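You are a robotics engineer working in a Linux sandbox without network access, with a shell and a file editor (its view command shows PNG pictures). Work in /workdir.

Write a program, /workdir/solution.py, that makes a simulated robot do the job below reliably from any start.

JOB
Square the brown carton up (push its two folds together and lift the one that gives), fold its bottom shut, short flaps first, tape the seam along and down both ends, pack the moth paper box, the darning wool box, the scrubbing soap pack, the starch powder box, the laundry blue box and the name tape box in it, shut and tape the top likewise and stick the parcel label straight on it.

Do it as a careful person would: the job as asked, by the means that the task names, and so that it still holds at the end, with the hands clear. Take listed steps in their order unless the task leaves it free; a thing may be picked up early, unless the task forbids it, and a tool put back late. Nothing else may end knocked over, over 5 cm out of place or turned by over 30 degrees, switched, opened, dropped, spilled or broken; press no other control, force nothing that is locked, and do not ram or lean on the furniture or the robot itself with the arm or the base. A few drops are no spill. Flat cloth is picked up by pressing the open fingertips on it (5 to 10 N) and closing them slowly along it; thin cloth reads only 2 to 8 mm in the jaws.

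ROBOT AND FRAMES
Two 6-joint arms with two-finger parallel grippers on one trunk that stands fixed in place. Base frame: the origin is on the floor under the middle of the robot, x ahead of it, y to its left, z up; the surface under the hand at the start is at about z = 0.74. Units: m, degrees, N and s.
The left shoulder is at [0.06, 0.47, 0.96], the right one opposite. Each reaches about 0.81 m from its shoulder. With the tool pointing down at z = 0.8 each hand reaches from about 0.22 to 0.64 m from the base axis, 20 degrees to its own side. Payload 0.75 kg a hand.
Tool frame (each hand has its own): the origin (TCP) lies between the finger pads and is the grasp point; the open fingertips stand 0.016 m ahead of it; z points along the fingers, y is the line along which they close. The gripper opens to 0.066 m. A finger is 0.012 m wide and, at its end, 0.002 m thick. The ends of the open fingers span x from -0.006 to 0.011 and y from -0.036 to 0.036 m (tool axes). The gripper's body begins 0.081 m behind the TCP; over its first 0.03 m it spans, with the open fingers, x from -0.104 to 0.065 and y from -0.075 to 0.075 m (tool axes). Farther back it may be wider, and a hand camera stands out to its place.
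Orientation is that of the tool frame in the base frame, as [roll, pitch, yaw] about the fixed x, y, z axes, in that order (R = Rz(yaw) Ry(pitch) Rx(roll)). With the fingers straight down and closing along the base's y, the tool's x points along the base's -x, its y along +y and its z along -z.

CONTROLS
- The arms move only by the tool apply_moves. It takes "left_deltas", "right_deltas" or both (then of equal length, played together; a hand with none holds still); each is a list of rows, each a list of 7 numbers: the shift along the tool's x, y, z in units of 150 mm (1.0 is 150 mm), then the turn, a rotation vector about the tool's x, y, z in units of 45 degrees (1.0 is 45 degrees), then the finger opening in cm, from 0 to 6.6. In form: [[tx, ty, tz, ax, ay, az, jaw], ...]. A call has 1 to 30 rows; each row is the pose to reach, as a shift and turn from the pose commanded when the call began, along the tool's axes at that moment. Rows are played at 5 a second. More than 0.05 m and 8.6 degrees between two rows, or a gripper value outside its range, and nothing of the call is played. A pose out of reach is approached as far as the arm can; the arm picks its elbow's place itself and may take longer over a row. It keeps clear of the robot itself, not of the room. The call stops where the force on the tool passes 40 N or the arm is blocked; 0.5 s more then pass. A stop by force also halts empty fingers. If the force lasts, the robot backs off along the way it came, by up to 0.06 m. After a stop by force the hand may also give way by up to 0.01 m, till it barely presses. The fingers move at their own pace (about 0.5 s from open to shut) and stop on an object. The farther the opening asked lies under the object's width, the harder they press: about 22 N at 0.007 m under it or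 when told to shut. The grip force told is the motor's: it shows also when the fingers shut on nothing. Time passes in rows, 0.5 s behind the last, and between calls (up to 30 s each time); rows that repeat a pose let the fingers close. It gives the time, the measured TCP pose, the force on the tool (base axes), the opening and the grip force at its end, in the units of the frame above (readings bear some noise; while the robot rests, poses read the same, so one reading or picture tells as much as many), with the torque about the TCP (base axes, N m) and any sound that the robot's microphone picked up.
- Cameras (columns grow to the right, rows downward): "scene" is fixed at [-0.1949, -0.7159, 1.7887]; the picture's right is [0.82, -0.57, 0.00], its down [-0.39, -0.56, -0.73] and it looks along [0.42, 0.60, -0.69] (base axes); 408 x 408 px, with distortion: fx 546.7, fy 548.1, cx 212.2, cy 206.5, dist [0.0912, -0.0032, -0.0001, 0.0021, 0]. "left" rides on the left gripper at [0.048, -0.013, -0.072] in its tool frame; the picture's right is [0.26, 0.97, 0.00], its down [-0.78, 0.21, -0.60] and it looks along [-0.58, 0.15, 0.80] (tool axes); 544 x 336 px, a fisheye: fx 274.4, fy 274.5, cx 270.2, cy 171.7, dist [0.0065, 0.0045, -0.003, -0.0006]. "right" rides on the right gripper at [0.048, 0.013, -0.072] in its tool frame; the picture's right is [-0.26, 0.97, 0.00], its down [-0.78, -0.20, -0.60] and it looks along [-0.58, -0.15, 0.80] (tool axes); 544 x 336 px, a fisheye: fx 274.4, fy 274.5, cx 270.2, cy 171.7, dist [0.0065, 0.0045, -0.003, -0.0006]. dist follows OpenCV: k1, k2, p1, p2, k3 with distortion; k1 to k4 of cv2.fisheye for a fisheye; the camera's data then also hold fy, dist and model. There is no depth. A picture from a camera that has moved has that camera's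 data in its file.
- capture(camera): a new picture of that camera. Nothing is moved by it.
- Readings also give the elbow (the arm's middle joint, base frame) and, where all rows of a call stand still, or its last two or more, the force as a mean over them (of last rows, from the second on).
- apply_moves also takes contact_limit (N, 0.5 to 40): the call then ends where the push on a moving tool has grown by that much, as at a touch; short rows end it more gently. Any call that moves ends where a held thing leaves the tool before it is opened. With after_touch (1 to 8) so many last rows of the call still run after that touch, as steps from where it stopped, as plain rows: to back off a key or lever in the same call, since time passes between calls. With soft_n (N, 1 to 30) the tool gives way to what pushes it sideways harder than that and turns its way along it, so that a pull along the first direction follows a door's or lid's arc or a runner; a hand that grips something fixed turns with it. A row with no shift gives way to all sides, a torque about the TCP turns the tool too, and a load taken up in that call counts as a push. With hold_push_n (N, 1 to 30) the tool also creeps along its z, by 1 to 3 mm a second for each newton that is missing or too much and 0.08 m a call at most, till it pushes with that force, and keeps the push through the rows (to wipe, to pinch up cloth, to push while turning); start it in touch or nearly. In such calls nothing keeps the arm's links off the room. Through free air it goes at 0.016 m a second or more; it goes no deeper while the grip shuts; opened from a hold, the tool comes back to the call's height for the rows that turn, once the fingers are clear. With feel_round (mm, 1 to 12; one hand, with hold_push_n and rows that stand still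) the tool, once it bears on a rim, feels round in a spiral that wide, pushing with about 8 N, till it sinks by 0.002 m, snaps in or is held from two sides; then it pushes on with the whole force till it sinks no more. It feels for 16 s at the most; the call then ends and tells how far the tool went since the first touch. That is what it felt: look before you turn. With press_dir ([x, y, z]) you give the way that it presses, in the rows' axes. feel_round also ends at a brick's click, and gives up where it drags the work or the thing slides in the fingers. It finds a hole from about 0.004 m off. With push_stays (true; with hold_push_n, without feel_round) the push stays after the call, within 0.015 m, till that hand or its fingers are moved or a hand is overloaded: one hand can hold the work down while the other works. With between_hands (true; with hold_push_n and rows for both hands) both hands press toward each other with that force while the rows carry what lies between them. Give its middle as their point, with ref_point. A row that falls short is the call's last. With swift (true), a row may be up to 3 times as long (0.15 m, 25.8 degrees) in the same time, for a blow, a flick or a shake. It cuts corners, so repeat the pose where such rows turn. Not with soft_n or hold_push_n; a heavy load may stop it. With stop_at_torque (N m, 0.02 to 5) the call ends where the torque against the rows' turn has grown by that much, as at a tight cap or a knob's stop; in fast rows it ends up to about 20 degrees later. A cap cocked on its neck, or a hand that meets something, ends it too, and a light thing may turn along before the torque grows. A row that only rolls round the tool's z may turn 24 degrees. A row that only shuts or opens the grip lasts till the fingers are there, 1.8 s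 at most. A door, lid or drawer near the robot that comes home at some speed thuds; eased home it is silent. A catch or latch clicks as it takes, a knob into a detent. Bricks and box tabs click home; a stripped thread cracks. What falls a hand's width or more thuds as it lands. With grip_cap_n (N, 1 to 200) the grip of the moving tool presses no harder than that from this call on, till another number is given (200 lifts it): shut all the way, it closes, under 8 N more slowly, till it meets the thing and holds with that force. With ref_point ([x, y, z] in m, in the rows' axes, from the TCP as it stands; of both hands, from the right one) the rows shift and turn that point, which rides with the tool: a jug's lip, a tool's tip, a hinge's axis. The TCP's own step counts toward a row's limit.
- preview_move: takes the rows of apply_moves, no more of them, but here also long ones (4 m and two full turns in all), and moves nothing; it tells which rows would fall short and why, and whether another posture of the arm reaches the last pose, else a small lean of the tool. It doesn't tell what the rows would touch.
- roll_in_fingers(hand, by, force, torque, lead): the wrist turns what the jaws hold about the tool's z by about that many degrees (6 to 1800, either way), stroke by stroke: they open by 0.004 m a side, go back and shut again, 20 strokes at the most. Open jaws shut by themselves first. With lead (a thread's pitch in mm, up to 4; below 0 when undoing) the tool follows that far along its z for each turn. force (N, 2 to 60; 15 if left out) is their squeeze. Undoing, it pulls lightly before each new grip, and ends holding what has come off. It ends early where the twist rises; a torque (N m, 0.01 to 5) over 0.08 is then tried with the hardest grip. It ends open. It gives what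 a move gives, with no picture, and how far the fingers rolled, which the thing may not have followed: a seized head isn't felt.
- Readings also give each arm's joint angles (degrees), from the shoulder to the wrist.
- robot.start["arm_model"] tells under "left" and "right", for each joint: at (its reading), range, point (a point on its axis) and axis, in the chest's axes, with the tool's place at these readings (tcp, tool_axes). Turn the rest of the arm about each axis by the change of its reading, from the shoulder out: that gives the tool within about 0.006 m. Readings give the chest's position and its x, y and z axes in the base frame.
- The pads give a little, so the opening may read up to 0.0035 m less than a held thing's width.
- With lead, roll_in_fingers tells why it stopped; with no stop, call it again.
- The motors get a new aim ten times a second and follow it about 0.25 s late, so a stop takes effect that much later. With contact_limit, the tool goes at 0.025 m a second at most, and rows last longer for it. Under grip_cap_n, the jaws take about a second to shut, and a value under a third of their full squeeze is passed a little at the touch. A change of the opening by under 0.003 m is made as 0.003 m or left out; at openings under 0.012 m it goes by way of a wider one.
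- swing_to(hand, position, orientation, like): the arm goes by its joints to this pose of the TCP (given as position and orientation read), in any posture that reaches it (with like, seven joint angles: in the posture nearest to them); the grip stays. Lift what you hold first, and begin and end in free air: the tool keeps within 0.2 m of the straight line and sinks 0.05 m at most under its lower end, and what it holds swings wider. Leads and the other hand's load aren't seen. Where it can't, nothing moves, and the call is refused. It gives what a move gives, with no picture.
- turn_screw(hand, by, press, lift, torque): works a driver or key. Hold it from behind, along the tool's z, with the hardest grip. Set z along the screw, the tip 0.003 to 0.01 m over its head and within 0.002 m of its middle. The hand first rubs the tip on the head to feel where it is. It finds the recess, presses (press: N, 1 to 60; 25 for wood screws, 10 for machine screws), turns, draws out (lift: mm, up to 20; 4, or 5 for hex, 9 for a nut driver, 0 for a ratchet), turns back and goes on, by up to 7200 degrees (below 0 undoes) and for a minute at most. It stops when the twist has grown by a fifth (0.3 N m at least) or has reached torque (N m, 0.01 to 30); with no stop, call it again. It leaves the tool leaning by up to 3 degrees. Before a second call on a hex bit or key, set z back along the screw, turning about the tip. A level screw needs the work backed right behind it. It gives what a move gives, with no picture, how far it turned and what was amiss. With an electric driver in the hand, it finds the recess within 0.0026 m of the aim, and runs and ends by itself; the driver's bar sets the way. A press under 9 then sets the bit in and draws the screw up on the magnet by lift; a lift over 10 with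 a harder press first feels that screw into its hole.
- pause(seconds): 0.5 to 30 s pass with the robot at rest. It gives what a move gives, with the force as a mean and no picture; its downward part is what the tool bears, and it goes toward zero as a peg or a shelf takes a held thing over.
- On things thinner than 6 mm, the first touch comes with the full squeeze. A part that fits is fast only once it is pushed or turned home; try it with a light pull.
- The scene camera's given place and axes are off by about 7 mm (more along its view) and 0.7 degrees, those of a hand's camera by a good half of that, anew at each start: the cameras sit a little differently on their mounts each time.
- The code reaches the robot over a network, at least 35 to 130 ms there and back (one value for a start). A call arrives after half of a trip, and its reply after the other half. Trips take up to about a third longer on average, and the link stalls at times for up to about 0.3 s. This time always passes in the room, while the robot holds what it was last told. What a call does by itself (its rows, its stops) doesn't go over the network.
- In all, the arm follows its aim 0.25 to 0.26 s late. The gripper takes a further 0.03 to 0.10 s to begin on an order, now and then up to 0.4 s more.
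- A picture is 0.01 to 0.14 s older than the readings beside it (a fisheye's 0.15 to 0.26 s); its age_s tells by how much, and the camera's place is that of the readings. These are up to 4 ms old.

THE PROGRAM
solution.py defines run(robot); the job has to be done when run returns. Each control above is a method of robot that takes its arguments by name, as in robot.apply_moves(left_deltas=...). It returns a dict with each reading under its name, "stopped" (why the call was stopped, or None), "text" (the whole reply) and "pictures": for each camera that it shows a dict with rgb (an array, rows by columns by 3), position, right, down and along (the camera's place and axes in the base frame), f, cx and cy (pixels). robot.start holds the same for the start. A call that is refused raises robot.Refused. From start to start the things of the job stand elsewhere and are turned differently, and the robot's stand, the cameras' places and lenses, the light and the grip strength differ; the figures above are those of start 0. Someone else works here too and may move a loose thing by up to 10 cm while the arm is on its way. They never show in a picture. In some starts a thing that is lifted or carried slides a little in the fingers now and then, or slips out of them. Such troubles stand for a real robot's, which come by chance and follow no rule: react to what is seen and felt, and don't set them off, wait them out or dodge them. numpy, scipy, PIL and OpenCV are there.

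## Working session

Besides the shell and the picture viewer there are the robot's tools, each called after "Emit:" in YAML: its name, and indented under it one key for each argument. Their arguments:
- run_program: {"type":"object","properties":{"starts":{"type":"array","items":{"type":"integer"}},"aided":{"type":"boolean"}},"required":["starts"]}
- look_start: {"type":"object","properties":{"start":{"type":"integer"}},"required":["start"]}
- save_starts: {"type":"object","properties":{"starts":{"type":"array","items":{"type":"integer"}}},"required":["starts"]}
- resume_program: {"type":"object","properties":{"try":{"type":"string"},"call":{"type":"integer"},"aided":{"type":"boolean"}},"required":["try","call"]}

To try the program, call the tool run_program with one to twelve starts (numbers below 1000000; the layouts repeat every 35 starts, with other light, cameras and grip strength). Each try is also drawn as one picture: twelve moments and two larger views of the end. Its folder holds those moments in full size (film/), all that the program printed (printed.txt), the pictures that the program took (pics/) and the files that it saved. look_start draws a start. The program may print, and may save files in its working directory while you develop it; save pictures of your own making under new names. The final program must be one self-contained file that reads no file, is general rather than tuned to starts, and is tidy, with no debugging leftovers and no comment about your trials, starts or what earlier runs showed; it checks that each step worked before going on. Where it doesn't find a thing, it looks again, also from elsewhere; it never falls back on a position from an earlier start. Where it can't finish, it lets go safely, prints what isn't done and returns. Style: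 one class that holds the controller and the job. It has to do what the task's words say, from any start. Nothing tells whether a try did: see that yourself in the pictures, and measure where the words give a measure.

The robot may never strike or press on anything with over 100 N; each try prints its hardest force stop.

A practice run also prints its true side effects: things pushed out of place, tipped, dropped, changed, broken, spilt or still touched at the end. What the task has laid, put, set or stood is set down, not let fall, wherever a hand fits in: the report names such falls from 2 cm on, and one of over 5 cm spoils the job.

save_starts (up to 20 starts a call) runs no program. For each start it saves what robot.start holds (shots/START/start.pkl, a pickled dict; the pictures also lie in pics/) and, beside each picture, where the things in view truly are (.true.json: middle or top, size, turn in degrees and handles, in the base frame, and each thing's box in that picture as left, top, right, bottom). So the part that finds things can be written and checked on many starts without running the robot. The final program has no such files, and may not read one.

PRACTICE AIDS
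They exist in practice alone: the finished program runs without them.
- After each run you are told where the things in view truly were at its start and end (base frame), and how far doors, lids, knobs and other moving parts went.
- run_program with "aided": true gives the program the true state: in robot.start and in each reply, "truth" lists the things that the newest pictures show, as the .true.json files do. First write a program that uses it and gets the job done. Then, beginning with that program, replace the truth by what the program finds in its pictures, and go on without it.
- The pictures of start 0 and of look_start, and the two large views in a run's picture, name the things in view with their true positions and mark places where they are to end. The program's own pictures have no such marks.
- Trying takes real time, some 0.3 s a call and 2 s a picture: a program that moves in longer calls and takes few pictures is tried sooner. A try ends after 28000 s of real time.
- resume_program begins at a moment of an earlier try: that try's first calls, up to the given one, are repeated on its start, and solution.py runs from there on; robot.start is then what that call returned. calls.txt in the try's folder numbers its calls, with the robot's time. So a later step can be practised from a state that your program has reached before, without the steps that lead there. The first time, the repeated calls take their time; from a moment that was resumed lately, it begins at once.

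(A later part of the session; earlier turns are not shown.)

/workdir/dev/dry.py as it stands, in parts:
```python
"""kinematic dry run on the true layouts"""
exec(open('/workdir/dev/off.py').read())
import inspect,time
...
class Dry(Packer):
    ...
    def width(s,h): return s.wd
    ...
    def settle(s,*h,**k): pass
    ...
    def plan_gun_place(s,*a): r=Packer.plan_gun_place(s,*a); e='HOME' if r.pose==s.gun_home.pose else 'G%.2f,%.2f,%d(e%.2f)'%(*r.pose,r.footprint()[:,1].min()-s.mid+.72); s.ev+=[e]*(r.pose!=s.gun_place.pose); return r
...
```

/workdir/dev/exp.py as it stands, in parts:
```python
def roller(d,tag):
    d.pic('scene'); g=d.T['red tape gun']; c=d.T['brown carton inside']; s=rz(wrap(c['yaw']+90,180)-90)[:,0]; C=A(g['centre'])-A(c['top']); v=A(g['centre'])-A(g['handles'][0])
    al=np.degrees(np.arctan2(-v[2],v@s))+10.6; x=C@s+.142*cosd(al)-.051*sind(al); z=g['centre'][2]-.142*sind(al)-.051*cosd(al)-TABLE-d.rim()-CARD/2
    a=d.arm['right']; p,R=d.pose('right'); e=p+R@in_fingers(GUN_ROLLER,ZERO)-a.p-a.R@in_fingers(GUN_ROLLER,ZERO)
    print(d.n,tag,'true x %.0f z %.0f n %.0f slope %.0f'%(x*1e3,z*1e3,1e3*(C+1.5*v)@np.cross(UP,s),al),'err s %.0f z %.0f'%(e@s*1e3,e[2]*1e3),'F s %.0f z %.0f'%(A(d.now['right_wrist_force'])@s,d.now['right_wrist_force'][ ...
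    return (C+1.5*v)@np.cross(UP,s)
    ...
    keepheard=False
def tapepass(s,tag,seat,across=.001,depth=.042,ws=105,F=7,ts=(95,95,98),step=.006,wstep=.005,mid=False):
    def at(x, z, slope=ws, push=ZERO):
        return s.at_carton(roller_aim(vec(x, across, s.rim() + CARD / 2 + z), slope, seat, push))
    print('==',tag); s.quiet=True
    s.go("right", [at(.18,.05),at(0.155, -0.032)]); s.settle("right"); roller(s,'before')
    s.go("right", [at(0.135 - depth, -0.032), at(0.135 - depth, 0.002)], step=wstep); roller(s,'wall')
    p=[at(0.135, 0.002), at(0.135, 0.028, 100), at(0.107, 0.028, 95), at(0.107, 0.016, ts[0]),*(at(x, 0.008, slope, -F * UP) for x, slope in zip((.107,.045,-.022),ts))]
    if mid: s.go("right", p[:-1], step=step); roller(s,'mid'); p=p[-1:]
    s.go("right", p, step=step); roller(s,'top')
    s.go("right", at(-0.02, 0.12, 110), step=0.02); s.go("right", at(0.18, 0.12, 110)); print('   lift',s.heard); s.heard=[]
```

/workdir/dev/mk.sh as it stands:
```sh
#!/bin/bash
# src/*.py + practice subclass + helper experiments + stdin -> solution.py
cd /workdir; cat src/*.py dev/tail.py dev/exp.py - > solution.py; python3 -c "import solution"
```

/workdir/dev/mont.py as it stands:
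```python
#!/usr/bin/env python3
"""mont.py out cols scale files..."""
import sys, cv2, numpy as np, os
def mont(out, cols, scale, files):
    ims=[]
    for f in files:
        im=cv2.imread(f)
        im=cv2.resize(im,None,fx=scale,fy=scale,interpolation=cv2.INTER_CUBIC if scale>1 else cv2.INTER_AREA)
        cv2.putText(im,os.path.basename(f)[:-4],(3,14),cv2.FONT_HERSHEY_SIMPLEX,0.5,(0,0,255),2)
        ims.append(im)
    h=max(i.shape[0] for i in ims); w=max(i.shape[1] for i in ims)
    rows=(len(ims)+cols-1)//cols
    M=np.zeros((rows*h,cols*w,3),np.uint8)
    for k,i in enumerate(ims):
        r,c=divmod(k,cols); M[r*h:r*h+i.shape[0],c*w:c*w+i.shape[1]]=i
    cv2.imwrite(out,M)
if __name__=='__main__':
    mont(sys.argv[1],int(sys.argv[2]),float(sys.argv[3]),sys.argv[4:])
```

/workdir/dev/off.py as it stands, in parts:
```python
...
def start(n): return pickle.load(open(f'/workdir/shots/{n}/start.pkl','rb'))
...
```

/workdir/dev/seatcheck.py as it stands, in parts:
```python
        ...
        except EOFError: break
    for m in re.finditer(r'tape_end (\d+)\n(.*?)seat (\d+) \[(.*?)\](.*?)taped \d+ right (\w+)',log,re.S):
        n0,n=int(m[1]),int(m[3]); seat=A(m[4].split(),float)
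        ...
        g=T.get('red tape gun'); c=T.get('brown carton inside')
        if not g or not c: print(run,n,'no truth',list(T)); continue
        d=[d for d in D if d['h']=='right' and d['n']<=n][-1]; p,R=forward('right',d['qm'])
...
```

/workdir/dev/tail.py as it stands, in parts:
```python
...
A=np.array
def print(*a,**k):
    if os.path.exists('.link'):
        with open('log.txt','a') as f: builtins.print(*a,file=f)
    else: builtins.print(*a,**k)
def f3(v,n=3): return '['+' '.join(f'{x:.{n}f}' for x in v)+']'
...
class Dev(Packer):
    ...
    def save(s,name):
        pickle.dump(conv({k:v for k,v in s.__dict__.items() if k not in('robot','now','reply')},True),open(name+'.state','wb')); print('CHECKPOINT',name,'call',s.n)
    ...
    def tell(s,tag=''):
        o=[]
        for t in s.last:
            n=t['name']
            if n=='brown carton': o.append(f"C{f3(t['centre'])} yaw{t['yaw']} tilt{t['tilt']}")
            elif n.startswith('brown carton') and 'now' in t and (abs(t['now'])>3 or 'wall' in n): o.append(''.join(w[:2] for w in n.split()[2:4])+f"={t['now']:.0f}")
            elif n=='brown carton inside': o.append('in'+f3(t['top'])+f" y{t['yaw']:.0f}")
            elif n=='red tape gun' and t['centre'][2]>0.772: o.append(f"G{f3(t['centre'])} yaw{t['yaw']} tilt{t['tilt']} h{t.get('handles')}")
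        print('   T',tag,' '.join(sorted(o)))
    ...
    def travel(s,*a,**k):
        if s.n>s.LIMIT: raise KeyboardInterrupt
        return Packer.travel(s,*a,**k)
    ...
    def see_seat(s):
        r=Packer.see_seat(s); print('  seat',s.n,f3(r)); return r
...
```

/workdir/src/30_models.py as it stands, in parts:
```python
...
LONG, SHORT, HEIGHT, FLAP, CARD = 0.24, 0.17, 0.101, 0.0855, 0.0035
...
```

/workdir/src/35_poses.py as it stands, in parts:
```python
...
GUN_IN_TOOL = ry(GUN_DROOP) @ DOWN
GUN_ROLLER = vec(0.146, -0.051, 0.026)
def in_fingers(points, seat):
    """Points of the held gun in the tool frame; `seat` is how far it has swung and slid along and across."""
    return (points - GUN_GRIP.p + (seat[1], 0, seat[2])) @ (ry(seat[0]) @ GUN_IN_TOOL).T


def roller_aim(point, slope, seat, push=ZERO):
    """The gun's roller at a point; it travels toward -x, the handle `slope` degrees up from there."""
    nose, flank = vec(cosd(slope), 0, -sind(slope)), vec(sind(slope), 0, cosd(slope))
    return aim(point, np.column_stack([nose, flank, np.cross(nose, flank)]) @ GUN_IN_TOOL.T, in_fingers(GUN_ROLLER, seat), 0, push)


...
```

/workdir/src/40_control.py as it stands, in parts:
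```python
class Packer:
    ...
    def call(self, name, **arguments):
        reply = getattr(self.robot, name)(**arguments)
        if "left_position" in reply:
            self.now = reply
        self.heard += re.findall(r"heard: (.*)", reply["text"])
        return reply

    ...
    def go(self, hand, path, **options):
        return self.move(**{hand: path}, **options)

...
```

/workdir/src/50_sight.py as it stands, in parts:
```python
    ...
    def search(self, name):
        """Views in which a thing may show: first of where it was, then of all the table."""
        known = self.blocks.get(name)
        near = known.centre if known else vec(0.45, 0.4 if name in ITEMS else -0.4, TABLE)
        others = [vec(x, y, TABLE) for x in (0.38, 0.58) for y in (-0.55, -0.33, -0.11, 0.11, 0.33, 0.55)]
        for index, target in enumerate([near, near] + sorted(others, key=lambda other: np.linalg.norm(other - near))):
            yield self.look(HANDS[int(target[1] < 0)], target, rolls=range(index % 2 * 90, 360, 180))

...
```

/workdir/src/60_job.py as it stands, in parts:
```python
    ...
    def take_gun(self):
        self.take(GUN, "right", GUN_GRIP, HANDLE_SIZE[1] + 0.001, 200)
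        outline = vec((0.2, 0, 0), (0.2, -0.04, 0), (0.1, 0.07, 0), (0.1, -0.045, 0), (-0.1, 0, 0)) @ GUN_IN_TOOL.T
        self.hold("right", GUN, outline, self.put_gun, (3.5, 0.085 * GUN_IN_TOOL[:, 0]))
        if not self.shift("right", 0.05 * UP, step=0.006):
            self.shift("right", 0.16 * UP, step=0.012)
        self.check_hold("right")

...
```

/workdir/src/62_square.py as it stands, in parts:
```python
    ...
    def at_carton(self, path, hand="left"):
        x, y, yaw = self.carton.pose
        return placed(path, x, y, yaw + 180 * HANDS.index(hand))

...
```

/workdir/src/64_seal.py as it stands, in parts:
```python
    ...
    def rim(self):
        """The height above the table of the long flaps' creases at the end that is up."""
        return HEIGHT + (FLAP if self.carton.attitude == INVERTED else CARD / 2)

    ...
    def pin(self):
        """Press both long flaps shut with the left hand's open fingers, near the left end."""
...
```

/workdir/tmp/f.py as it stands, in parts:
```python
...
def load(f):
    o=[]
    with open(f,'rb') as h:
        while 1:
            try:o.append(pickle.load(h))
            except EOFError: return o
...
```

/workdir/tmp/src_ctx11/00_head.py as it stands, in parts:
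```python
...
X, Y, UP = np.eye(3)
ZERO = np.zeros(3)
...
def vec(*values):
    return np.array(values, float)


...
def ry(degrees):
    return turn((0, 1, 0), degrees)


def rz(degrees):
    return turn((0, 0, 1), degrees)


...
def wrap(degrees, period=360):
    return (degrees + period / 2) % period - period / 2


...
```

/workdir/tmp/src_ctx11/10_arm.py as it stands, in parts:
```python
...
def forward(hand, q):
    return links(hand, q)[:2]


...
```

View /workdir/tmp/m.png

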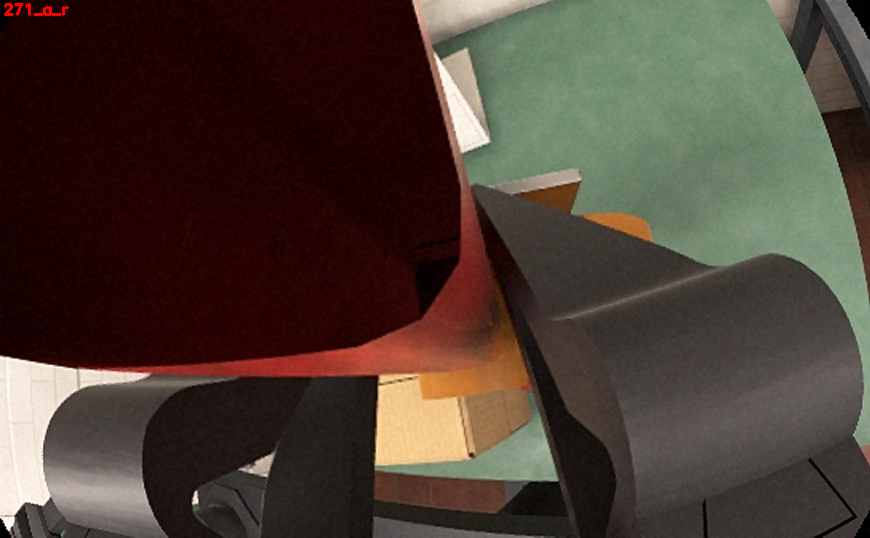

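```bash
cd /workdir; cat > tmp/t2.py <<'E'
exec(open('/workdir/dev/off.py').read())
def datas(run):
    f=open(f'/workdir/runs/{run}/data.pkl','rb'); out=[]
    while True:
        try: out.append(pickle.load(f))
        except EOFError: return out
for run in sys.argv[1:]:
    log=open(f'/workdir/runs/{run}/log.txt').read(); D=datas(run); print(run)
    for m in re.finditer(r'  seat (\d+) \[(.*?)\]',log):
        n=int(m[1]); seat=vec(*m[2].split())
        c=list(re.finditer(r'  carton (\d+) \[(\S+) (\S+)\] (\S+) .*\n   T (.*)',log[:m.start()]))[-1]; est=vec(c[2],c[3],c[4])
        d=pickle.load(open(f'/workdir/runs/{run}/v{n:04d}l.pkl','rb')); T={t['name']:t for t in d['truth']}
        tin=re.search(r'in\[(\S+) (\S+) \S+\] y(\S+)',c[5]) or [x for x in re.finditer(r'in\[(\S+) (\S+) \S+\] y(\S+)',log[:m.start()])][-1]
        tru=vec(tin[1],tin[2],wrap(float(tin[3])+90,180)-90)
        r=[x for x in D if x['h']=='right' and x['n']<n][-1]; p,R=forward('right',r['qm']); g=T.get('red tape gun')
        after=log[m.end():]; after=after[:after.find('  see')]; heard=' / '.join(re.findall(r'heard: (.*)',after))
        if not g: print(n,'no truth',seat,heard); continue
        C,H=A(g['centre']),A(g['handles'][0]); G=R@GUN_IN_TOOL; nrm=rz(est[2])[:,1]
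        true=C+1.56*(C-H)+G@vec(0,-.051-1.56*.0175,-.0045)
        e0=true-(p+R@in_fingers(GUN_ROLLER,ZERO)); e1=true-(p+R@in_fingers(GUN_ROLLER,seat))
        ec=((rz(est[2])@vec(.11,0,0))[:2]+est[:2]-(rz(tru[2])@vec(.11,0,0))[:2]-tru[:2])@nrm[:2]
        print(n,'seat',f3(seat*(1,1000,1000),0),'lat: raw %.0f with seat %.0f carton %.0f total %.0f'%(1e3*e0@nrm,1e3*e1@nrm,1e3*ec,1e3*(e1@nrm+ec)),'z %.0f s %.0f'%(1e3*e1[2],1e3*e1@rz(est[2])[:,0]),heard[:70])
E
python3 tmp/t2.py 103_start35 103_start36 103_start40 103_start44 103_start48 103_start57 102_start22
```

```text
103_start35
250 seat [-2 2 7] lat: raw -9 with seat 4 carton 5 total 9 z -5 s -4 rip / snap, rip / snap, rip / snap
298 seat [23 3 4] lat: raw 83 with seat 8 carton 7 total 14 z -7 s -6 rip / rip / snap / rip, snap
345 seat [-1 2 5] lat: raw -5 with seat 3 carton 5 total 8 z -5 s -4 rip, rip / rip / rip, rip, rip / snap
431 seat [-1 0 6] lat: raw -3 with seat 6 carton 4 total 10 z -7 s -5 rip / snap, rip / rip, rip, rip / snap
477 seat [-0 2 5] lat: raw -1 with seat 5 carton 4 total 9 z -7 s -6 rip, rip / rip / rip, rip, rip / snap
103_start36
236 seat [-2 0 2] lat: raw -6 with seat 4 carton -0 total 4 z 3 s 1 rip / rip / rip, snap
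285 seat [-2 0 3] lat: raw -6 with seat 3 carton -1 total 2 z -5 s 0 rip / rip / snap
340 seat [-2 0 6] lat: raw -11 with seat 1 carton 0 total 1 z -5 s 2 
401 seat [-0 0 5] lat: raw -6 with seat 1 carton 0 total 1 z -3 s 2 rip / rip / snap
444 seat [-1 0 5] lat: raw -5 with seat 3 carton 3 total 6 z -5 s 0 rip / snap, rip / rip, rip, rip / snap
527 seat [-1 0 5] lat: raw -6 with seat 1 carton 1 total 2 z -6 s 1 rip / snap, rip, rip, rip / snap
579 seat [0 0 3] lat: raw -0 with seat 2 carton 1 total 3 z -4 s 2 rip / rip, rip / rip, rip, rip / snap
103_start40
230 seat [-2 0 4] lat: raw -8 with seat 3 carton 1 total 4 z -4 s -9 rip, rip / rip, rip / rip, rip / snap
312 seat [-6 0 3] lat: raw -21 with seat 2 carton 2 total 4 z -5 s -8 rip, rip / snap
358 seat [-37 0 3] lat: raw -119 with seat 4 carton 2 total 6 z 4 s -2 
414 seat [-5 0 3] lat: raw -17 with seat 3 carton 1 total 4 z -4 s -8 rip, rip / snap, rip / snap
460 seat [-13 0 1] lat: raw -44 with seat 3 carton 2 total 5 z -2 s -6 rip, rip / snap
559 seat [-30 0 3] lat: raw -99 with seat 3 carton 2 total 5 z 2 s -3 
621 seat [-10 0 2] lat: raw -36 with seat 3 carton 1 total 4 z -3 s -5 rip, rip / snap, rip / snap
661 seat [-2 0 4] lat: raw -9 with seat 3 carton 1 total 4 z -4 s -9 rip, rip / snap
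707 seat [-3 1 5] lat: raw -13 with seat 1 carton 2 total 3 z -5 s -9 rip, rip / rip / rip, rip, rip / snap
103_start44
264 seat [-2 0 1] lat: raw -5 with seat 4 carton 1 total 4 z -7 s -8 rip, rip / rip, rip, rip / snap
334 seat [-2 0 1] lat: raw -5 with seat 3 carton -1 total 2 z -4 s -8 rip, rip / rip, rip, rip / snap
695 seat [-3 2 2] lat: raw -7 with seat 4 carton -0 total 4 z -4 s -5 rip, rip / snap, rip, rip, rip / snap
738 seat [-2 1 2] lat: raw -5 with seat 5 carton -0 total 5 z -7 s -5 rip, rip / snap, rip, rip, rip / snap
782 seat [-3 2 2] lat: raw -7 with seat 5 carton -0 total 5 z -7 s -8 rip, rip / snap, rip, rip, rip / snap
103_start48
266 seat [-3 2 3] lat: raw -9 with seat 4 carton -3 total 1 z -3 s 3 rip, rip / snap, rip / rip, snap
310 seat [11 19 -8] lat: raw 60 with seat 8 carton -2 total 6 z -6 s 4 rip, rip / rip, rip / rip, rip, rip / snap
378 seat [-4 0 3] lat: raw -13 with seat 4 carton -2 total 2 z -6 s 2 rip, rip / snap, rip / snap
437 seat [10 17 -8] lat: raw 51 with seat 6 carton -4 total 2 z -6 s 2 rip, rip / rip, rip / rip, rip, rip / snap
838 seat [-6 0 3] lat: raw -18 with seat 6 carton -1 total 5 z -5 s 3 rip, rip / snap
1007 seat [-9 0 2] lat: raw -30 with seat 4 carton -1 total 3 z -3 s 2 rip, rip / snap
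103_start57
252 seat [-1 1 1] lat: raw 3 with seat 7 carton -4 total 3 z -5 s -4 rip, rip / rip / rip, rip, rip / snap
322 seat [-2 2 2] lat: raw -2 with seat 7 carton -4 total 3 z -6 s -2 rip, rip / rip / rip, rip, rip / snap
701 seat [-2 2 1] lat: raw 2 with seat 8 carton -4 total 4 z -6 s -4 rip, rip / rip / rip, rip, rip / snap
782 seat [-1 0 2] lat: raw 1 with seat 7 carton -1 total 6 z -7 s -4 rip, rip / rip / rip, rip, rip / snap
102_start22
```

```bash
cd /workdir; for s in 36 40 44 48; do echo $s $(grep -E "tape_end" runs/103_start$s/log.txt | awk '{print $2}' | while read n; do echo -n "$n@$(grep -E "^$n " runs/103_start$s/calls.txt | awk '{print $2}') "; done); done; grep -E "^261 " runs/104_start35/calls.txt; python3 dev/mont.py tmp/m.png 3 0.9 $(for s in 36 40 44 48; do grep -E "taped [0-9]+ right False" runs/103_start$s/log.txt | awk -v s=$s '{printf "runs/103_start%s/v%04dr.png\n",s,$2}'; done | while read f; do [ -f $f ] && echo $f; done | head -21)
```

```text
36 220@509.3 271@620.0 327@745.9 386@860.2 429@955.2 512@1130.7 564@1242.3
40 217@559.6 299@744.2 341@839.2 402@962.2 445@1062.4 544@1286.3 606@1406.9 649@1506.1 692@1604.1
44 249@617.2 320@774.5 682@1673.6 725@1773.3 768@1872.1
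48 252@598.6 296@698.4 364@849.6 423@980.6 786@1868.7 824@1942.7 879@2079.6 953@2235.5 992@2304.1 1030@2395.2
261 628.8 s capture
```

View /workdir/tmp/m.png

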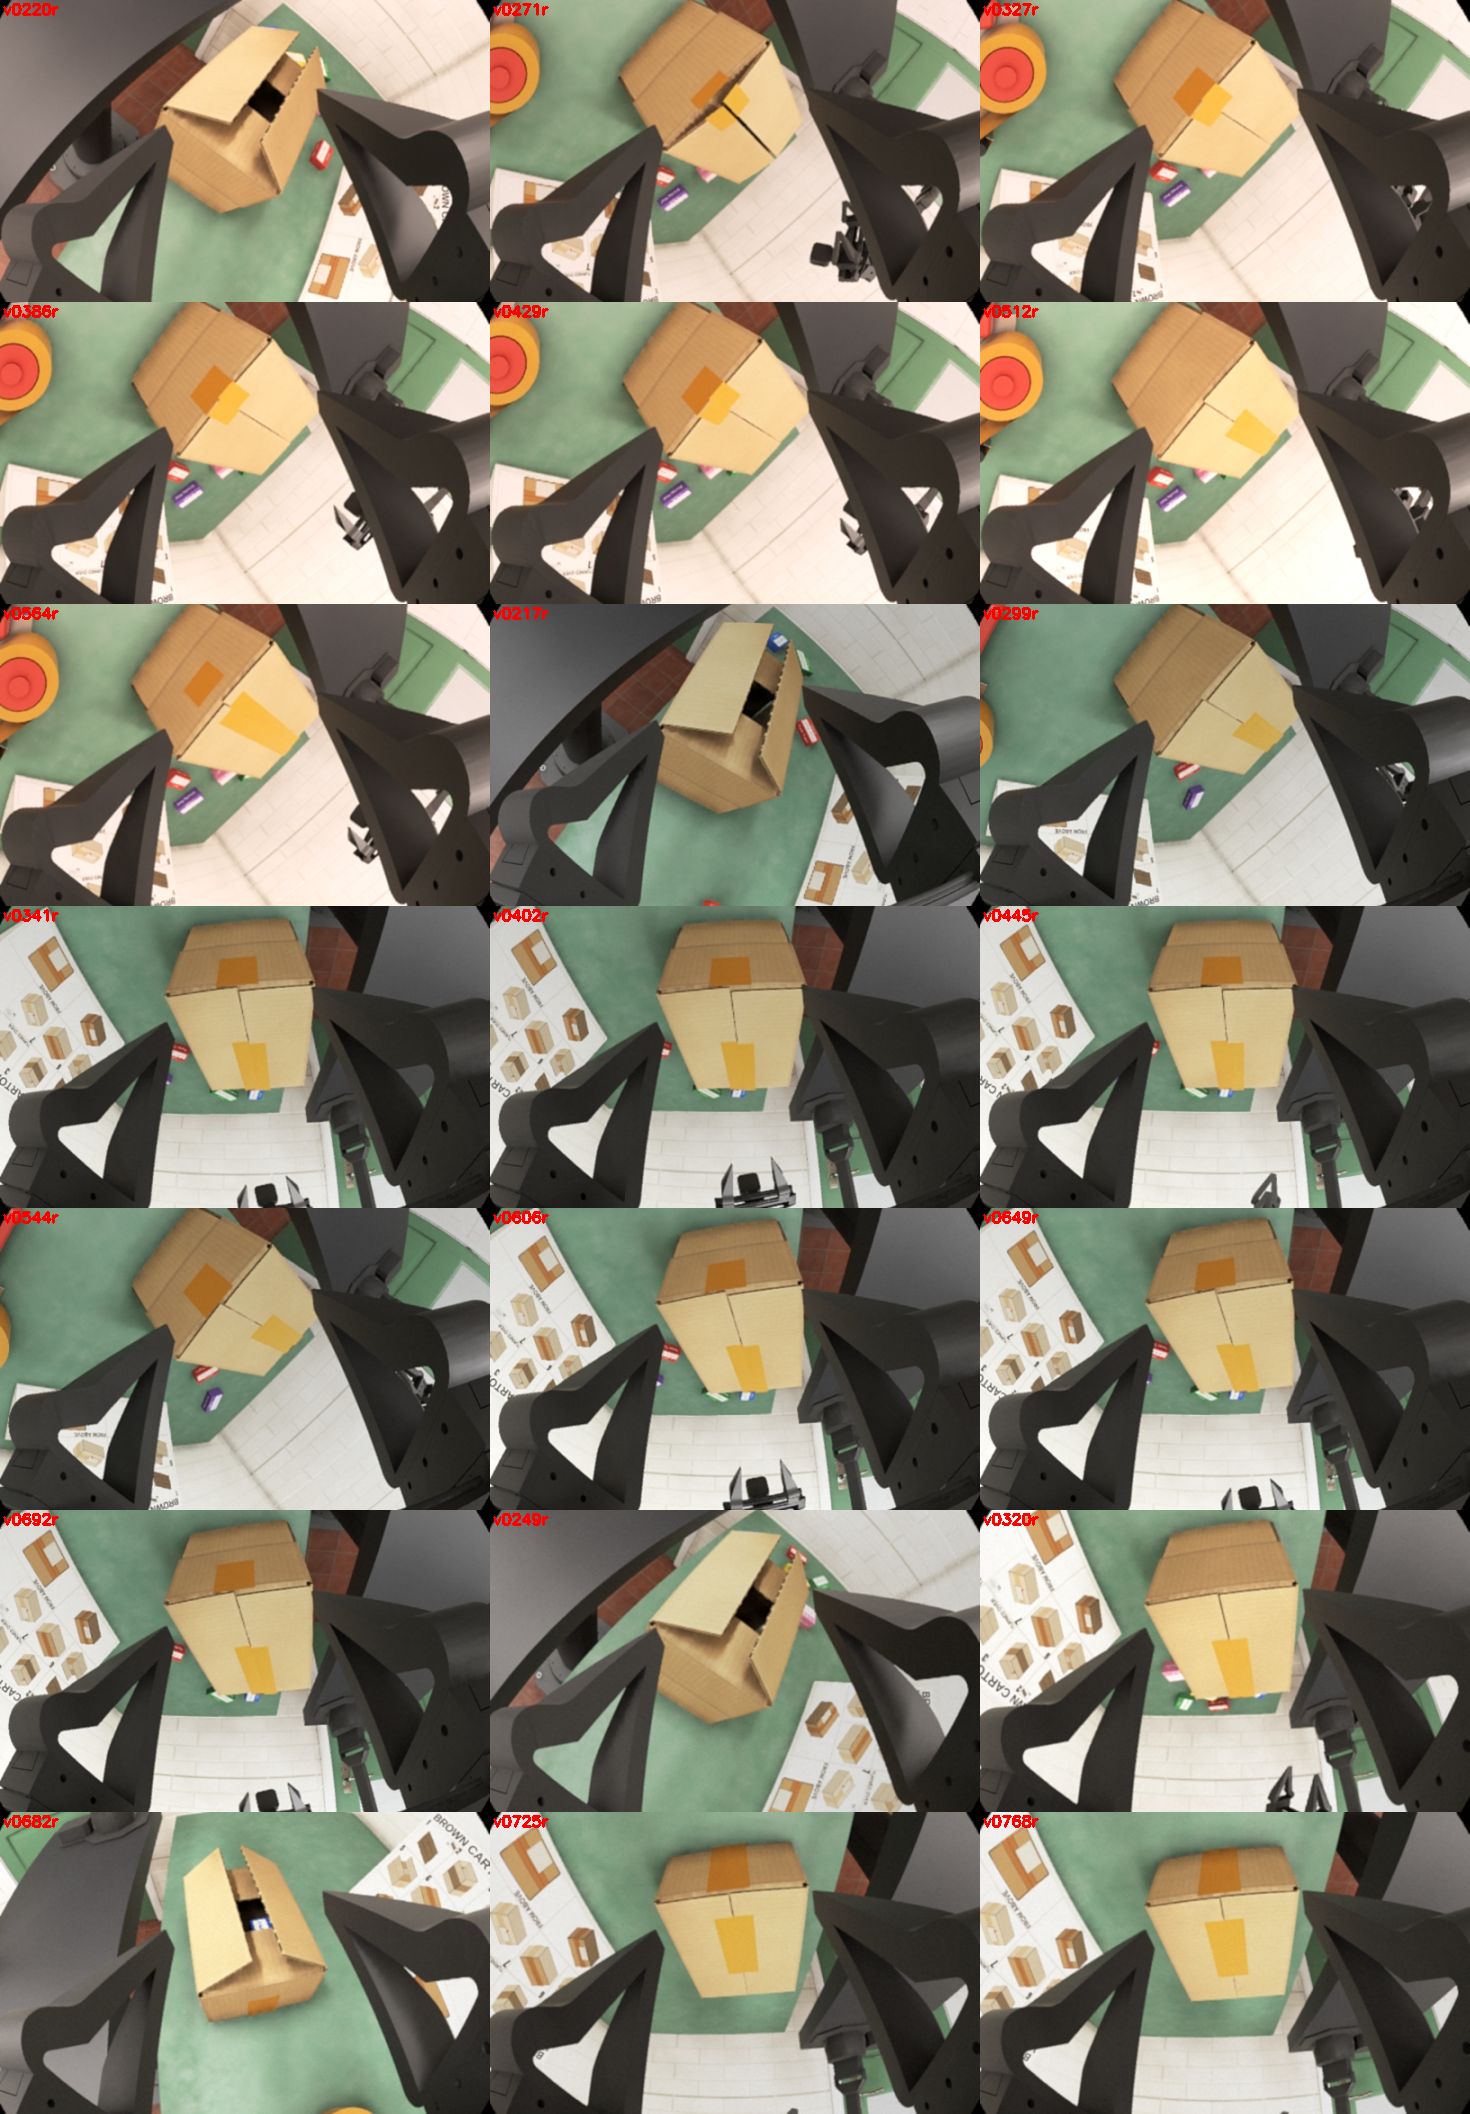

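```bash
cd /workdir; python3 - <<'E'
s=open('dev/exp.py').read()
s=s[:s.index('def tapepass')]+'''def tapepass(s,tag,seat,across=.001,depth=.042,ws=105,F=7,ts=(95,95,98),step=.006,wstep=.005,zz=.008):
    def at(x, z, slope=ws, push=ZERO):
        return s.at_carton(roller_aim(vec(x, across, s.rim() + CARD / 2 + z), slope, seat, push))
    print('==',tag); s.quiet=True
    s.go("right", [at(.18,.05),at(0.155, -0.032)]); s.settle("right"); roller(s,'bef')
    s.go("right", [at(0.135 - depth, -0.032), at(0.135 - depth, 0.002)], step=wstep); roller(s,'wal')
    p=[at(0.135, 0.002), at(0.135, 0.028, 100), at(0.107, 0.028, 95), at(0.107, 0.016, ts[0]),*(at(x, zz, slope, -F * UP) for x, slope in zip((.107,.045,-.022),ts))]
    s.go("right", p[:-2], step=step); roller(s,'dwn')
    s.go("right", p[-2], step=step); roller(s,'mid')
    s.go("right", p[-1], step=step); roller(s,'end')
    s.go("right", at(-0.02, 0.12, 110), step=0.02); s.go("right", at(0.18, 0.12, 110)); print('   lift',s.heard); s.heard=[]
def resumed(robot,options,cls=None):
    for o in options:
        run,c=o.split('/'); n=int(re.search(r'\\d+',c)[0])
        t=float([l for l in open(f'/workdir/runs/{run}/calls.txt') if l.startswith(f'{n} ')][0].split()[1])
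        if abs(t-robot.start['time'])<0.3:
            f=o if os.path.exists(f'/workdir/runs/{o}.state') else f'{run}/ready'
            s=(cls or Fine)(robot,f); s.n=n; return s
def gunup(s):
    at=lambda x,z,slope=105: s.at_carton(roller_aim(vec(x, 0, s.rim() + CARD / 2 + z), slope, ZERO))
    s.gun_place = s.plan_gun_place(); s.take_gun()
    s.travel(right=[at(0.17, 0.06), at(0.15, -0.032), at(0.09, -0.032), at(.107,.028,95), at(-.022,.008,98)])
    seat = s.see_seat(); s.pin(); s.seat=seat; b=s.arm['right'].put_back; s.arm['right'].put_back=None; s.save('ready'); s.arm['right'].put_back=b
    return seat
'''
s=s.replace("""'true x %.0f z %.0f n %.0f slope %.0f'%(x*1e3,z*1e3,1e3*(C+1.5*v)@np.cross(UP,s),al),'err s %.0f z %.0f'%(e@s*1e3,e[2]*1e3),'F s %.0f z %.0f'%(A(d.now['right_wrist_force'])@s,d.now['right_wrist_force'][2]),'w %.1f'%(d.width('right')*1e3),d.heard,f3(c['top'][:2]),'gy',g['yaw'],'gt',g['tilt'])""",
"""'x %.0f z %.0f n %.0f sl %.0f'%(x*1e3,z*1e3,1e3*(C+1.5*v)@np.cross(UP,s),al),'roll %.0f'%np.degrees(np.arcsin(v@np.cross(UP,s)/.0935)),'| e %.0f %.0f %.0f'%(e@s*1e3,e@np.cross(UP,s)*1e3,e[2]*1e3),'| F %.0f %.0f'%(A(d.now['right_wrist_force'])@s,d.now['right_wrist_force'][2]),'w %.1f'%(d.width('right')*1e3),'gt',g['tilt'],'y%.0f'%(c['top'][1]*1e3),*d.heard)""")
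open('dev/exp.py','w').write(s)
E
dev/mk.sh <<'E'
def trial(robot):
    s=resumed(robot,['103_start36/c220','103_start40/c299','103_start48/c252','104_start35/c261'])
    if s.n==261:
        s.arm['right'].put_back=s.put_gun; seat=vec(-1.8,.002,.007)
        tapepass(s,'a-11 d20 F2',seat,across=-.011,depth=.02,F=2,zz=.011)
        tapepass(s,'a-11 d30 F4',seat,across=-.011,depth=.03,F=4,zz=.011)
        tapepass(s,'a-19 d30 F4',seat,across=-.019,depth=.03,F=4)
        tapepass(s,'a-27 d35 F5',seat,across=-.027,depth=.035,F=5)
        return
    seat=gunup(s)
    tapepass(s,'prod',seat)
    tapepass(s,'a-8',seat,across=-.008)
    tapepass(s,'a-8 F4',seat,across=-.008,depth=.032,F=4)
E
```

```text
(no output)
```

Emit:
resume_program:
  try: "104_start35"
  call: 261
  aided: true

```text
start 35: the program ran to its end; ended at 719 s after 53 calls; force stops 0; side effects: post carton back bottom is still touched; post carton front bottom is still touched; post gun is still touched; picture: runs/106_start35/film.png
truly, at the start (base frame, m): brown carton middle [0.342, 0.287, 0.742], turned -58.0 degrees; moth paper box middle [0.563, 0.373, 0.752], turned 109.0 degrees; brown carton inside top [0.305, 0.263, 0.828], turned -58.0 degrees; darning wool box middle [0.456, 0.606, 0.755], turned -22.0 degrees; scrubbing soap pack middle [0.493, 0.503, 0.757], turned -178.0 degrees; starch powder box middle [0.67, 0.411, 0.759], turned 6.0 degrees; laundry blue box middle [0.284, 0.538, 0.755], turned 99.0 degrees; name tape box middle [0.627, 0.518, 0.753], turned -101.0 degrees; parcel label middle [0.344, -0.344, 0.815], turned -122.0 degrees; brown carton back bottom flap middle [0.353, 0.093, 0.752], turned to 0.0 degrees (shut 90.0, open 0.0);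 brown carton back wall middle [0.432, 0.142, 0.752], turned to 178.0 degrees (shut 90.0, open 0.0); brown carton front bottom flap middle [0.263, 0.237, 0.742], turned to 0.0 degrees (shut 90.0, open 0.0); brown carton left bottom flap middle [0.248, 0.269, 0.749], turned to 0.0 degrees (shut 90.0, open 0.0); brown carton left wall middle [0.324, 0.316, 0.749], turned to 2.0 degrees (shut 90.0, open 0.0); brown carton left top flap middle [0.4, 0.364, 0.749], turned to 0.0 degrees (shut 90.0, open 0.0); red tape gun middle [0.457, -0.161, 0.769], turned -10.0 degrees
truly, at the end (base frame, m): brown carton middle [0.285, 0.006, 0.876], turned -83.0 degrees; moth paper box middle [0.563, 0.373, 0.752], turned 109.0 degrees; brown carton inside top [0.371, 0.017, 0.921], turned -83.0 degrees; darning wool box middle [0.456, 0.606, 0.755], turned -22.0 degrees; scrubbing soap pack middle [0.559, 0.669, 0.757], turned 141.0 degrees; starch powder box middle [0.67, 0.411, 0.759], turned 6.0 degrees; laundry blue box middle [0.284, 0.538, 0.755], turned 99.0 degrees; name tape box middle [0.627, 0.518, 0.753], turned -101.0 degrees; parcel label middle [0.344, -0.344, 0.815], turned -122.0 degrees; brown carton left bottom flap middle [0.362, 0.096, 0.923], turned to 90.7 degrees (shut 90.0, open 0.0); brown carton left wall middle [0.356, 0.138, 0.876], turned to 90.4 degrees (shut 90.0, open 0.0); brown carton back bottom flap middle [0.414, 0.023, 0.927], turned to 90.1 degrees (shut 90.0, open 0.0); brown carton front bottom flap middle [0.328, 0.012, 0.927], turned to 90.3 degrees (shut 90.0, open 0.0); red tape gun middle [0.386, -0.256, 1.161], turned 94.0 degrees; brown carton back wall middle [0.457, 0.029, 0.876], turned to 89.6 degrees (shut 90.0, open 0.0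); brown carton left top flap middle [0.356, 0.138, 0.786], turned to 0.0 degrees (shut 90.0, open 0.0)
truly, parts that move: brown carton back bottom flap turns from 90 (shut) to 0 (open) degrees: 0 at the start, 0 to 90.1 on the way, 90.1 at the end; brown carton back wall turns from 90 (shut) to 0 (open) degrees: 178 at the start, 89.5 to 178 on the way, 89.6 at the end; brown carton front bottom flap turns from 90 (shut) to 0 (open) degrees: 0 at the start, 0 to 90.3 on the way, 90.3 at the end; brown carton left bottom flap turns from 90 (shut) to 0 (open) degrees: 0 at the start, 0 to 90.7 on the way, 90.7 at the end; brown carton left wall turns from 90 (shut) to 0 (open) degrees: 2 at the start, 2 to 90.5 on the way, 90.4 at the end; brown carton left top flap turns from 90 (shut) to 0 (open) degrees: 0 at the start, 0 to 0 on the way, 0 at the end
```

Emit:
resume_program:
  try: "103_start36"
  call: 220
  aided: true

```text
start 36: the program ran to its end; ended at 624 s after 61 calls; force stops 0; side effects: post carton back bottom is still touched; post carton front bottom is still touched; post gun is still touched; picture: runs/107_start36/film.png
truly, at the start (base frame, m): brown carton middle [0.45, 0.085, 0.742], turned -90.0 degrees; moth paper box middle [0.516, 0.488, 0.752], turned 122.0 degrees; brown carton inside top [0.405, 0.085, 0.828], turned -90.0 degrees; darning wool box middle [0.688, 0.298, 0.755], turned -20.0 degrees; scrubbing soap pack middle [0.355, 0.29, 0.757], turned 4.0 degrees; starch powder box middle [0.531, 0.26, 0.759], turned -9.0 degrees; laundry blue box middle [0.32, 0.435, 0.755], turned -121.0 degrees; name tape box middle [0.617, 0.175, 0.753], turned 85.0 degrees; parcel label middle [0.51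, -0.455, 0.815], turned -90.0 degrees; brown carton back bottom flap middle [0.356, -0.085, 0.752], turned to 0.0 degrees (shut 90.0, open 0.0); brown carton right bottom flap middle [0.36, -0.12, 0.745], turned to -0.0 degrees (shut 90.0, open 0.0); brown carton front bottom flap middle [0.356, 0.085, 0.742], turned to 0.0 degrees (shut 90.0, open 0.0); brown carton back wall middle [0.45, -0.085, 0.752], turned to 178.0 degrees (shut 90.0, open 0.0); brown carton left bottom flap middle [0.36, 0.12, 0.749], turned to 0.0 degrees (shut 90.0, open 0.0); brown carton right wall middle [0.45, -0.12, 0.745], turned to 2.0 degrees (shut 90.0, open 0.0); brown carton left wall middle [0.45, 0.12, 0.749], turned to 2.0 degrees (shut 90.0, open 0.0)
truly, at the end (base frame, m): brown carton middle [0.291, 0.023, 0.876], turned -91.0 degrees; brown carton inside top [0.378, 0.021, 0.921], turned -91.0 degrees; parcel label middle [0.51, -0.455, 0.815], turned -90.0 degrees; brown carton back bottom flap middle [0.422, 0.025, 0.927], turned to 90.4 degrees (shut 90.0, open 0.0); brown carton front bottom flap middle [0.335, 0.022, 0.927], turned to 90.5 degrees (shut 90.0, open 0.0); red tape gun middle [0.375, -0.245, 1.138], turned 72.0 degrees; brown carton right bottom flap middle [0.375, -0.055, 0.918], turned to 96.3 degrees (shut 90.0, open 0.0); brown carton front top flap middle [0.292, 0.023, 0.783], turned to 0.9 degrees (shut 90.0, open 0.0); brown carton right wall middle [0.376, -0.098, 0.876], turned to 91.6 degrees (shut 90.0, open 0.0); brown carton right top flap middle [0.376, -0.098, 0.787], turned to -0.0 degrees (shut 90.0, open 0.0); leaflet middle [0.804, 0.0, 0.873], turned -90.0 degrees
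truly, parts that move: brown carton back bottom flap turns from 90 (shut) to 0 (open) degrees: 0 at the start, -51.3 to 90.4 on the way, 90.4 at the end; brown carton right bottom flap turns from 90 (shut) to 0 (open) degrees: -0 at the start, -0 to 149.4 on the way, 96.3 at the end; brown carton front bottom flap turns from 90 (shut) to 0 (open) degrees: 0 at the start, -50.8 to 90.5 on the way, 90.5 at the end; brown carton back wall turns from 90 (shut) to 0 (open) degrees: 178 at the start, 45 to 178 on the way, 88.4 at the end; brown carton left bottom flap turns from 90 (shut) to 0 (open) degrees: 0 at the start, 0 to 154.1 on the way, 94 at the end; brown carton right wall turns from 90 (shut) to 0 (open) degrees: 2 at the start, 2 to 135 on the way, 91.6 at the end; brown carton left wall turns from 90 (shut) to 0 (open) degrees: 2 at the start, 2 to 135 on the way, 91.6 at the end; brown carton back top flap turns from 90 (shut) to 0 (open) degrees: 0 at the start, -4.7 to 0 on the way, -4.4 at the end
```

```bash
cd /workdir; cat runs/106_start35/log.txt runs/107_start36/log.txt | cut -c1-190
```

```text
== a-11 d20 F2
264 bef x 154 z -31 n -1 sl 105 roll -0 | e -1 1 1 | F -2 -2 w 21.8 gt 90 y17
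266 wal x 135 z -9 n -2 sl 100 roll -0 | e 9 0 -5 | F 2 -8 w 22.3 gt 90 y17
268 dwn x 110 z 12 n 5 sl 94 roll 2 | e -1 5 4 | F -3 2 w 21.8 gt 91 y17
270 mid x 52 z 12 n 6 sl 93 roll 2 | e 2 6 4 | F 3 -2 w 21.8 gt 91 y17 rip, rip
272 end x -19 z 12 n 3 sl 97 roll 1 | e -1 2 5 | F 5 -2 w 21.8 gt 91 y17
   lift ['snap, rip, snap']
== a-11 d30 F4
277 bef x 160 z -37 n 1 sl 103 roll 0 | e 1 2 -1 | F -2 -4 w 21.8 gt 91 y17
279 wal x 135 z -14 n 5 sl 98 roll 1 | e 14 4 -6 | F 4 -7 w 22.8 gt 91 y17 rip
281 dwn x 109 z 13 n 10 sl 95 roll 2 | e 3 7 5 | F -2 5 w 21.8 gt 92 y17 rip
283 mid x 47 z 12 n 10 sl 96 roll 2 | e 5 9 5 | F 4 -1 w 21.8 gt 92 y17 rip, rip
285 end x -26 z 13 n 3 sl 99 roll 0 | e 0 4 5 | F 4 -1 w 21.8 gt 90 y17 rip, rip
   lift ['snap']
== a-19 d30 F4
291 bef x 150 z -33 n -5 sl 105 roll 1 | e -3 2 3 | F 2 -6 w 21.8 gt 91 y17
293 wal x 133 z -13 n -2 sl 98 roll 1 | e 10 4 -3 | F 4 -7 w 23.0 gt 91 y17 rip
295 dwn x 100 z 13 n 4 sl 97 roll 3 | e -3 10 10 | F -2 5 w 21.8 gt 93 y17 snap, rip
297 mid x 41 z 12 n 5 sl 96 roll 3 | e -1 10 10 | F 4 2 w 21.8 gt 93 y17 rip, rip
299 end x -33 z 12 n -3 sl 101 roll 1 | e -6 5 9 | F 5 1 w 21.8 gt 91 y17 rip, rip
   lift ['snap']
== a-27 d35 F5
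304 bef x 150 z -37 n -15 sl 105 roll 1 | e -1 -0 0 | F -3 -4 w 21.8 gt 91 y17
306 wal x 136 z -18 n -11 sl 96 roll 1 | e 14 2 -4 | F 4 -7 w 23.3 gt 91 y17 rip
308 dwn x 102 z 13 n -3 sl 97 roll 3 | e 0 7 13 | F 0 7 w 21.8 gt 93 y17 snap, rip
310 mid x 45 z 12 n -6 sl 96 roll 2 | e 4 9 12 | F 3 3 w 21.8 gt 92 y17 rip, rip
312 end x -27 z 12 n -12 sl 100 roll 1 | e 0 4 12 | F 4 2 w 21.8 gt 91 y17 rip, rip
   lift ['snap']
  see 223 tape gun ok [0.394 -0.569] -30 err [5 2] 1 
  seat 236 [-2.181 0.000 0.003]
CHECKPOINT ready call 240
== prod
244 bef x 155 z -25 n 4 sl 106 roll -1 | e -2 1 2 | F 3 -5 w 21.7 gt 88 y21
246 wal x 131 z -8 n 6 sl 96 roll -1 | e 9 0 -4 | F 5 -7 w 24.0 gt 89 y21
248 dwn x 117 z 12 n 10 sl 93 roll 1 | e -1 -1 5 | F -2 3 w 22.3 gt 92 y21 rip, rip
250 mid x 54 z 12 n 11 sl 94 roll 1 | e 0 2 3 | F 4 1 w 22.1 gt 91 y21 rip, rip
252 end x -20 z 12 n 1 sl 99 roll -1 | e -6 -6 2 | F 5 -0 w 22.1 gt 89 y21 rip, rip
   lift ['snap']
== a-8
257 bef x 162 z -33 n -0 sl 104 roll 1 | e -1 -0 0 | F -3 -3 w 22.1 gt 91 y21
259 wal x 131 z -13 n 3 sl 97 roll 1 | e 11 2 -7 | F 3 -7 w 23.8 gt 91 y21 rip
261 dwn x 129 z 5 n 9 sl 91 roll 3 | e 5 -0 1 | F 1 2 w 22.5 gt 93 y21 rip
263 mid x 133 z -14 n 17 sl 78 roll 2 | e 34 14 -17 | F 12 -6 w 26.8 gt 87 y21
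265 end x 133 z -18 n 8 sl 66 roll -4 | e 44 20 -21 | F 19 -5 w 44.2 gt 78 y21
   lift ['snap']
== a-8 F4
271 bef x 151 z -48 n 20 sl 106 roll 7 | e -2 0 2 | F 1 -6 w 21.7 gt 97 y21
273 wal x 131 z -28 n 22 sl 98 roll 7 | e 7 -0 -3 | F 2 -7 w 22.9 gt 96 y21
275 dwn x 118 z 9 n 31 sl 95 roll 8 | e 6 14 22 | F 2 11 w 22.1 gt 98 y21
277 mid x 125 z 5 n 28 sl 81 roll 3 | e 27 34 18 | F 9 7 w 26.0 gt 90 y21
279 end x 135 z -20 n 8 sl 67 roll -3 | e 39 24 -12 | F 17 -5 w 44.1 gt 79 y21 rip
   lift ['snap']
```

```bash
cd /workdir
cat > tmp/t3.py <<'E'
exec(open('/workdir/dev/off.py').read())
def datas(run):
    f=open(f'/workdir/runs/{run}/data.pkl','rb'); out=[]
    while True:
        try: out.append(pickle.load(f))
        except EOFError: return out
for run in sys.argv[1:]:
    log=open(f'/workdir/runs/{run}/log.txt').read(); D=datas(run); print(run)
    for m in re.finditer(r'  seat (\d+) \[(.*?)\]',log):
        n=int(m[1]); seat=vec(*m[2].split())
        d=pickle.load(open(f'/workdir/runs/{run}/v{n:04d}l.pkl','rb')); T={t['name']:t for t in d['truth']}
        r=[x for x in D if x['h']=='right' and x['n']<n][-1]; p,R=forward('right',r['qm']); g=T.get('red tape gun')
        C,H=A(g['centre']),A(g['handles'][0]); v=(C-H)@R; sw=np.degrees(np.arctan2(v[2],-v[0]))-41
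        G=R@ry(sw)@GUN_IN_TOOL; grip=(p-H)@G+(-.0935,-.0175,.028)
        see=re.findall(r'see \d+ tape gun ok (.*)',log[:m.start()])[-1]
        print(n,'seat',f3(seat*(1,1000,1000),0),'true swing %.0f'%sw,'grip at',f3(grip*1000,0),see)
E
python3 tmp/t3.py 103_start40 103_start48 103_start35 103_start57
```

```text
103_start40
230 seat [-2 0 4] true swing -3 grip at [-62 -14 25] [0.599 -0.387] -74 err [-1 -8] 0 
312 seat [-6 0 3] true swing -6 grip at [-62 -14 26] [0.603 -0.320] -2 err [1 -7] -0 
358 seat [-37 0 3] true swing -39 grip at [-53 -14 29] [0.598 -0.320] -2 err [-1 -6] -0 
414 seat [-5 0 3] true swing -5 grip at [-62 -14 25] [0.603 -0.321] -2 err [-0 -6] -0 
460 seat [-13 0 1] true swing -13 grip at [-58 -14 26] [0.599 -0.321] -2 err [-1 -5] 0 
559 seat [-30 0 3] true swing -31 grip at [-55 -14 28] [0.602 -0.322] -2 err [-1 -6] -0 
621 seat [-10 0 2] true swing -11 grip at [-60 -13 27] [0.603 -0.321] -3 err [0 -5] 0 
661 seat [-2 0 4] true swing -3 grip at [-63 -14 24] [0.597 -0.324] -2 err [-1 -6] 0 
707 seat [-3 1 5] true swing -4 grip at [-64 -14 24] [0.602 -0.321] -1 err [-1 -5] -0 
103_start48
266 seat [-3 2 3] true swing -3 grip at [-61 -23 27] [0.602 -0.450] -58 err [-1 3] 1 
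310 seat [11 19 -8] true swing 12 grip at [-80 -22 37] [0.481 -0.343] -1 err [-1 4] 0 
378 seat [-4 0 3] true swing -5 grip at [-61 -23 28] [0.491 -0.345] -0 err [-1 5] 1 
437 seat [10 17 -8] true swing 9 grip at [-79 -23 38] [0.476 -0.346] -1 err [-6 3] 0 
838 seat [-6 0 3] true swing -6 grip at [-60 -23 27] [0.478 -0.348] -1 err [-2 4] 0 
1007 seat [-9 0 2] true swing -10 grip at [-59 -23 28] [0.478 -0.346] -1 err [-0 4] 1 
103_start35
250 seat [-2 2 7] true swing -1 grip at [-63 -13 19] [0.597 -0.319] -57 err [3 -2] -0 
298 seat [23 3 4] true swing 24 grip at [-65 -13 21] [0.601 -0.331] -59 err [4 -2] -0 
345 seat [-1 2 5] true swing -1 grip at [-63 -13 21] [0.602 -0.333] -59 err [3 -2] -0 
431 seat [-1 0 6] true swing 0 grip at [-63 -13 20] [0.599 -0.331] -59 err [3 -2] 0 
477 seat [-0 2 5] true swing 0 grip at [-65 -13 22] [0.606 -0.337] -59 err [4 -2] -0 
103_start57
252 seat [-1 1 1] true swing -1 grip at [-62 -16 30] [0.422 -0.600] -15 err [-4 -1] -0 
322 seat [-2 2 2] true swing -2 grip at [-64 -17 29] [0.511 -0.299] 15 err [-4 -1] 0 
701 seat [-2 2 1] true swing -1 grip at [-63 -17 29] [0.517 -0.297] 15 err [-5 -1] -1 
782 seat [-1 0 2] true swing -1 grip at [-63 -17 29] [0.516 -0.298] 14 err [-3 -1] -1 
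```

```bash
cd /workdir; cat dev/sub.py; grep -n "GUN_GRIP\|GUN_ROLLER\|in_fingers\|see_seat" src/*.py | cut -c1-170
```

```text
def sub(p,a,b):
    p='/workdir/src/'+[f for f in __import__('os').listdir('/workdir/src') if f.startswith(p)][0] if len(p)==2 else p
    t=open(p).read(); assert t.count(a)==1,(p,a,t.count(a)); open(p,'w').write(t.replace(a,b))

def between(p,a,b,new):
    p='/workdir/src/'+[f for f in __import__('os').listdir('/workdir/src') if f.startswith(p)][0]; t=open(p).read(); i=t.index(a); j=t.index(b,i) if b else len(t); open(p,'w').write(t[:i]+new+t[j:])
src/35_poses.py:63:GUN_GRIP, GUN_DROOP = Aim(vec(-0.055, -0.0175, 0.026), DOWN, 5.0), 41
src/35_poses.py:65:GUN_ROLLER = vec(0.146, -0.051, 0.026)
src/35_poses.py:68:def in_fingers(points, seat):
src/35_poses.py:70:    return (points - GUN_GRIP.p + (seat[1], 0, seat[2])) @ (ry(seat[0]) @ GUN_IN_TOOL).T
src/35_poses.py:76:    return aim(point, np.column_stack([nose, flank, np.cross(nose, flank)]) @ GUN_IN_TOOL.T, in_fingers(GUN_ROLLER, seat), 0, push)
src/35_poses.py:81:    arc = [Aim(GUN_GRIP.p + 0.2 * vec(1 - cosd(angle), 0, sind(angle)), DOWN, 0) for angle in (GUN_DROOP, 30, 20, 10, 0)]
src/50_sight.py:148:    def see_seat(self):
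src/50_sight.py:152:            view = self.look("left", p + R @ in_fingers(ZERO, ZERO), 0.33, (45, 60), (turned,))
src/50_sight.py:153:            score, seat = fit([view], "gun", lambda seat: [p + in_fingers(corners, seat) @ R.T for corners in GUN_SHAPE],
src/60_job.py:93:        self.take(GUN, "right", GUN_GRIP, HANDLE_SIZE[1] + 0.001, 200)
src/60_job.py:107:        self.release("right", GUN_GRIP.jaw)
src/60_job.py:159:            elif merit("right", way_in(GUN_GRIP, gun.pose), self.obstacles(GUN)) > -0.5:
src/64_seal.py:104:        seat = self.see_seat()
```

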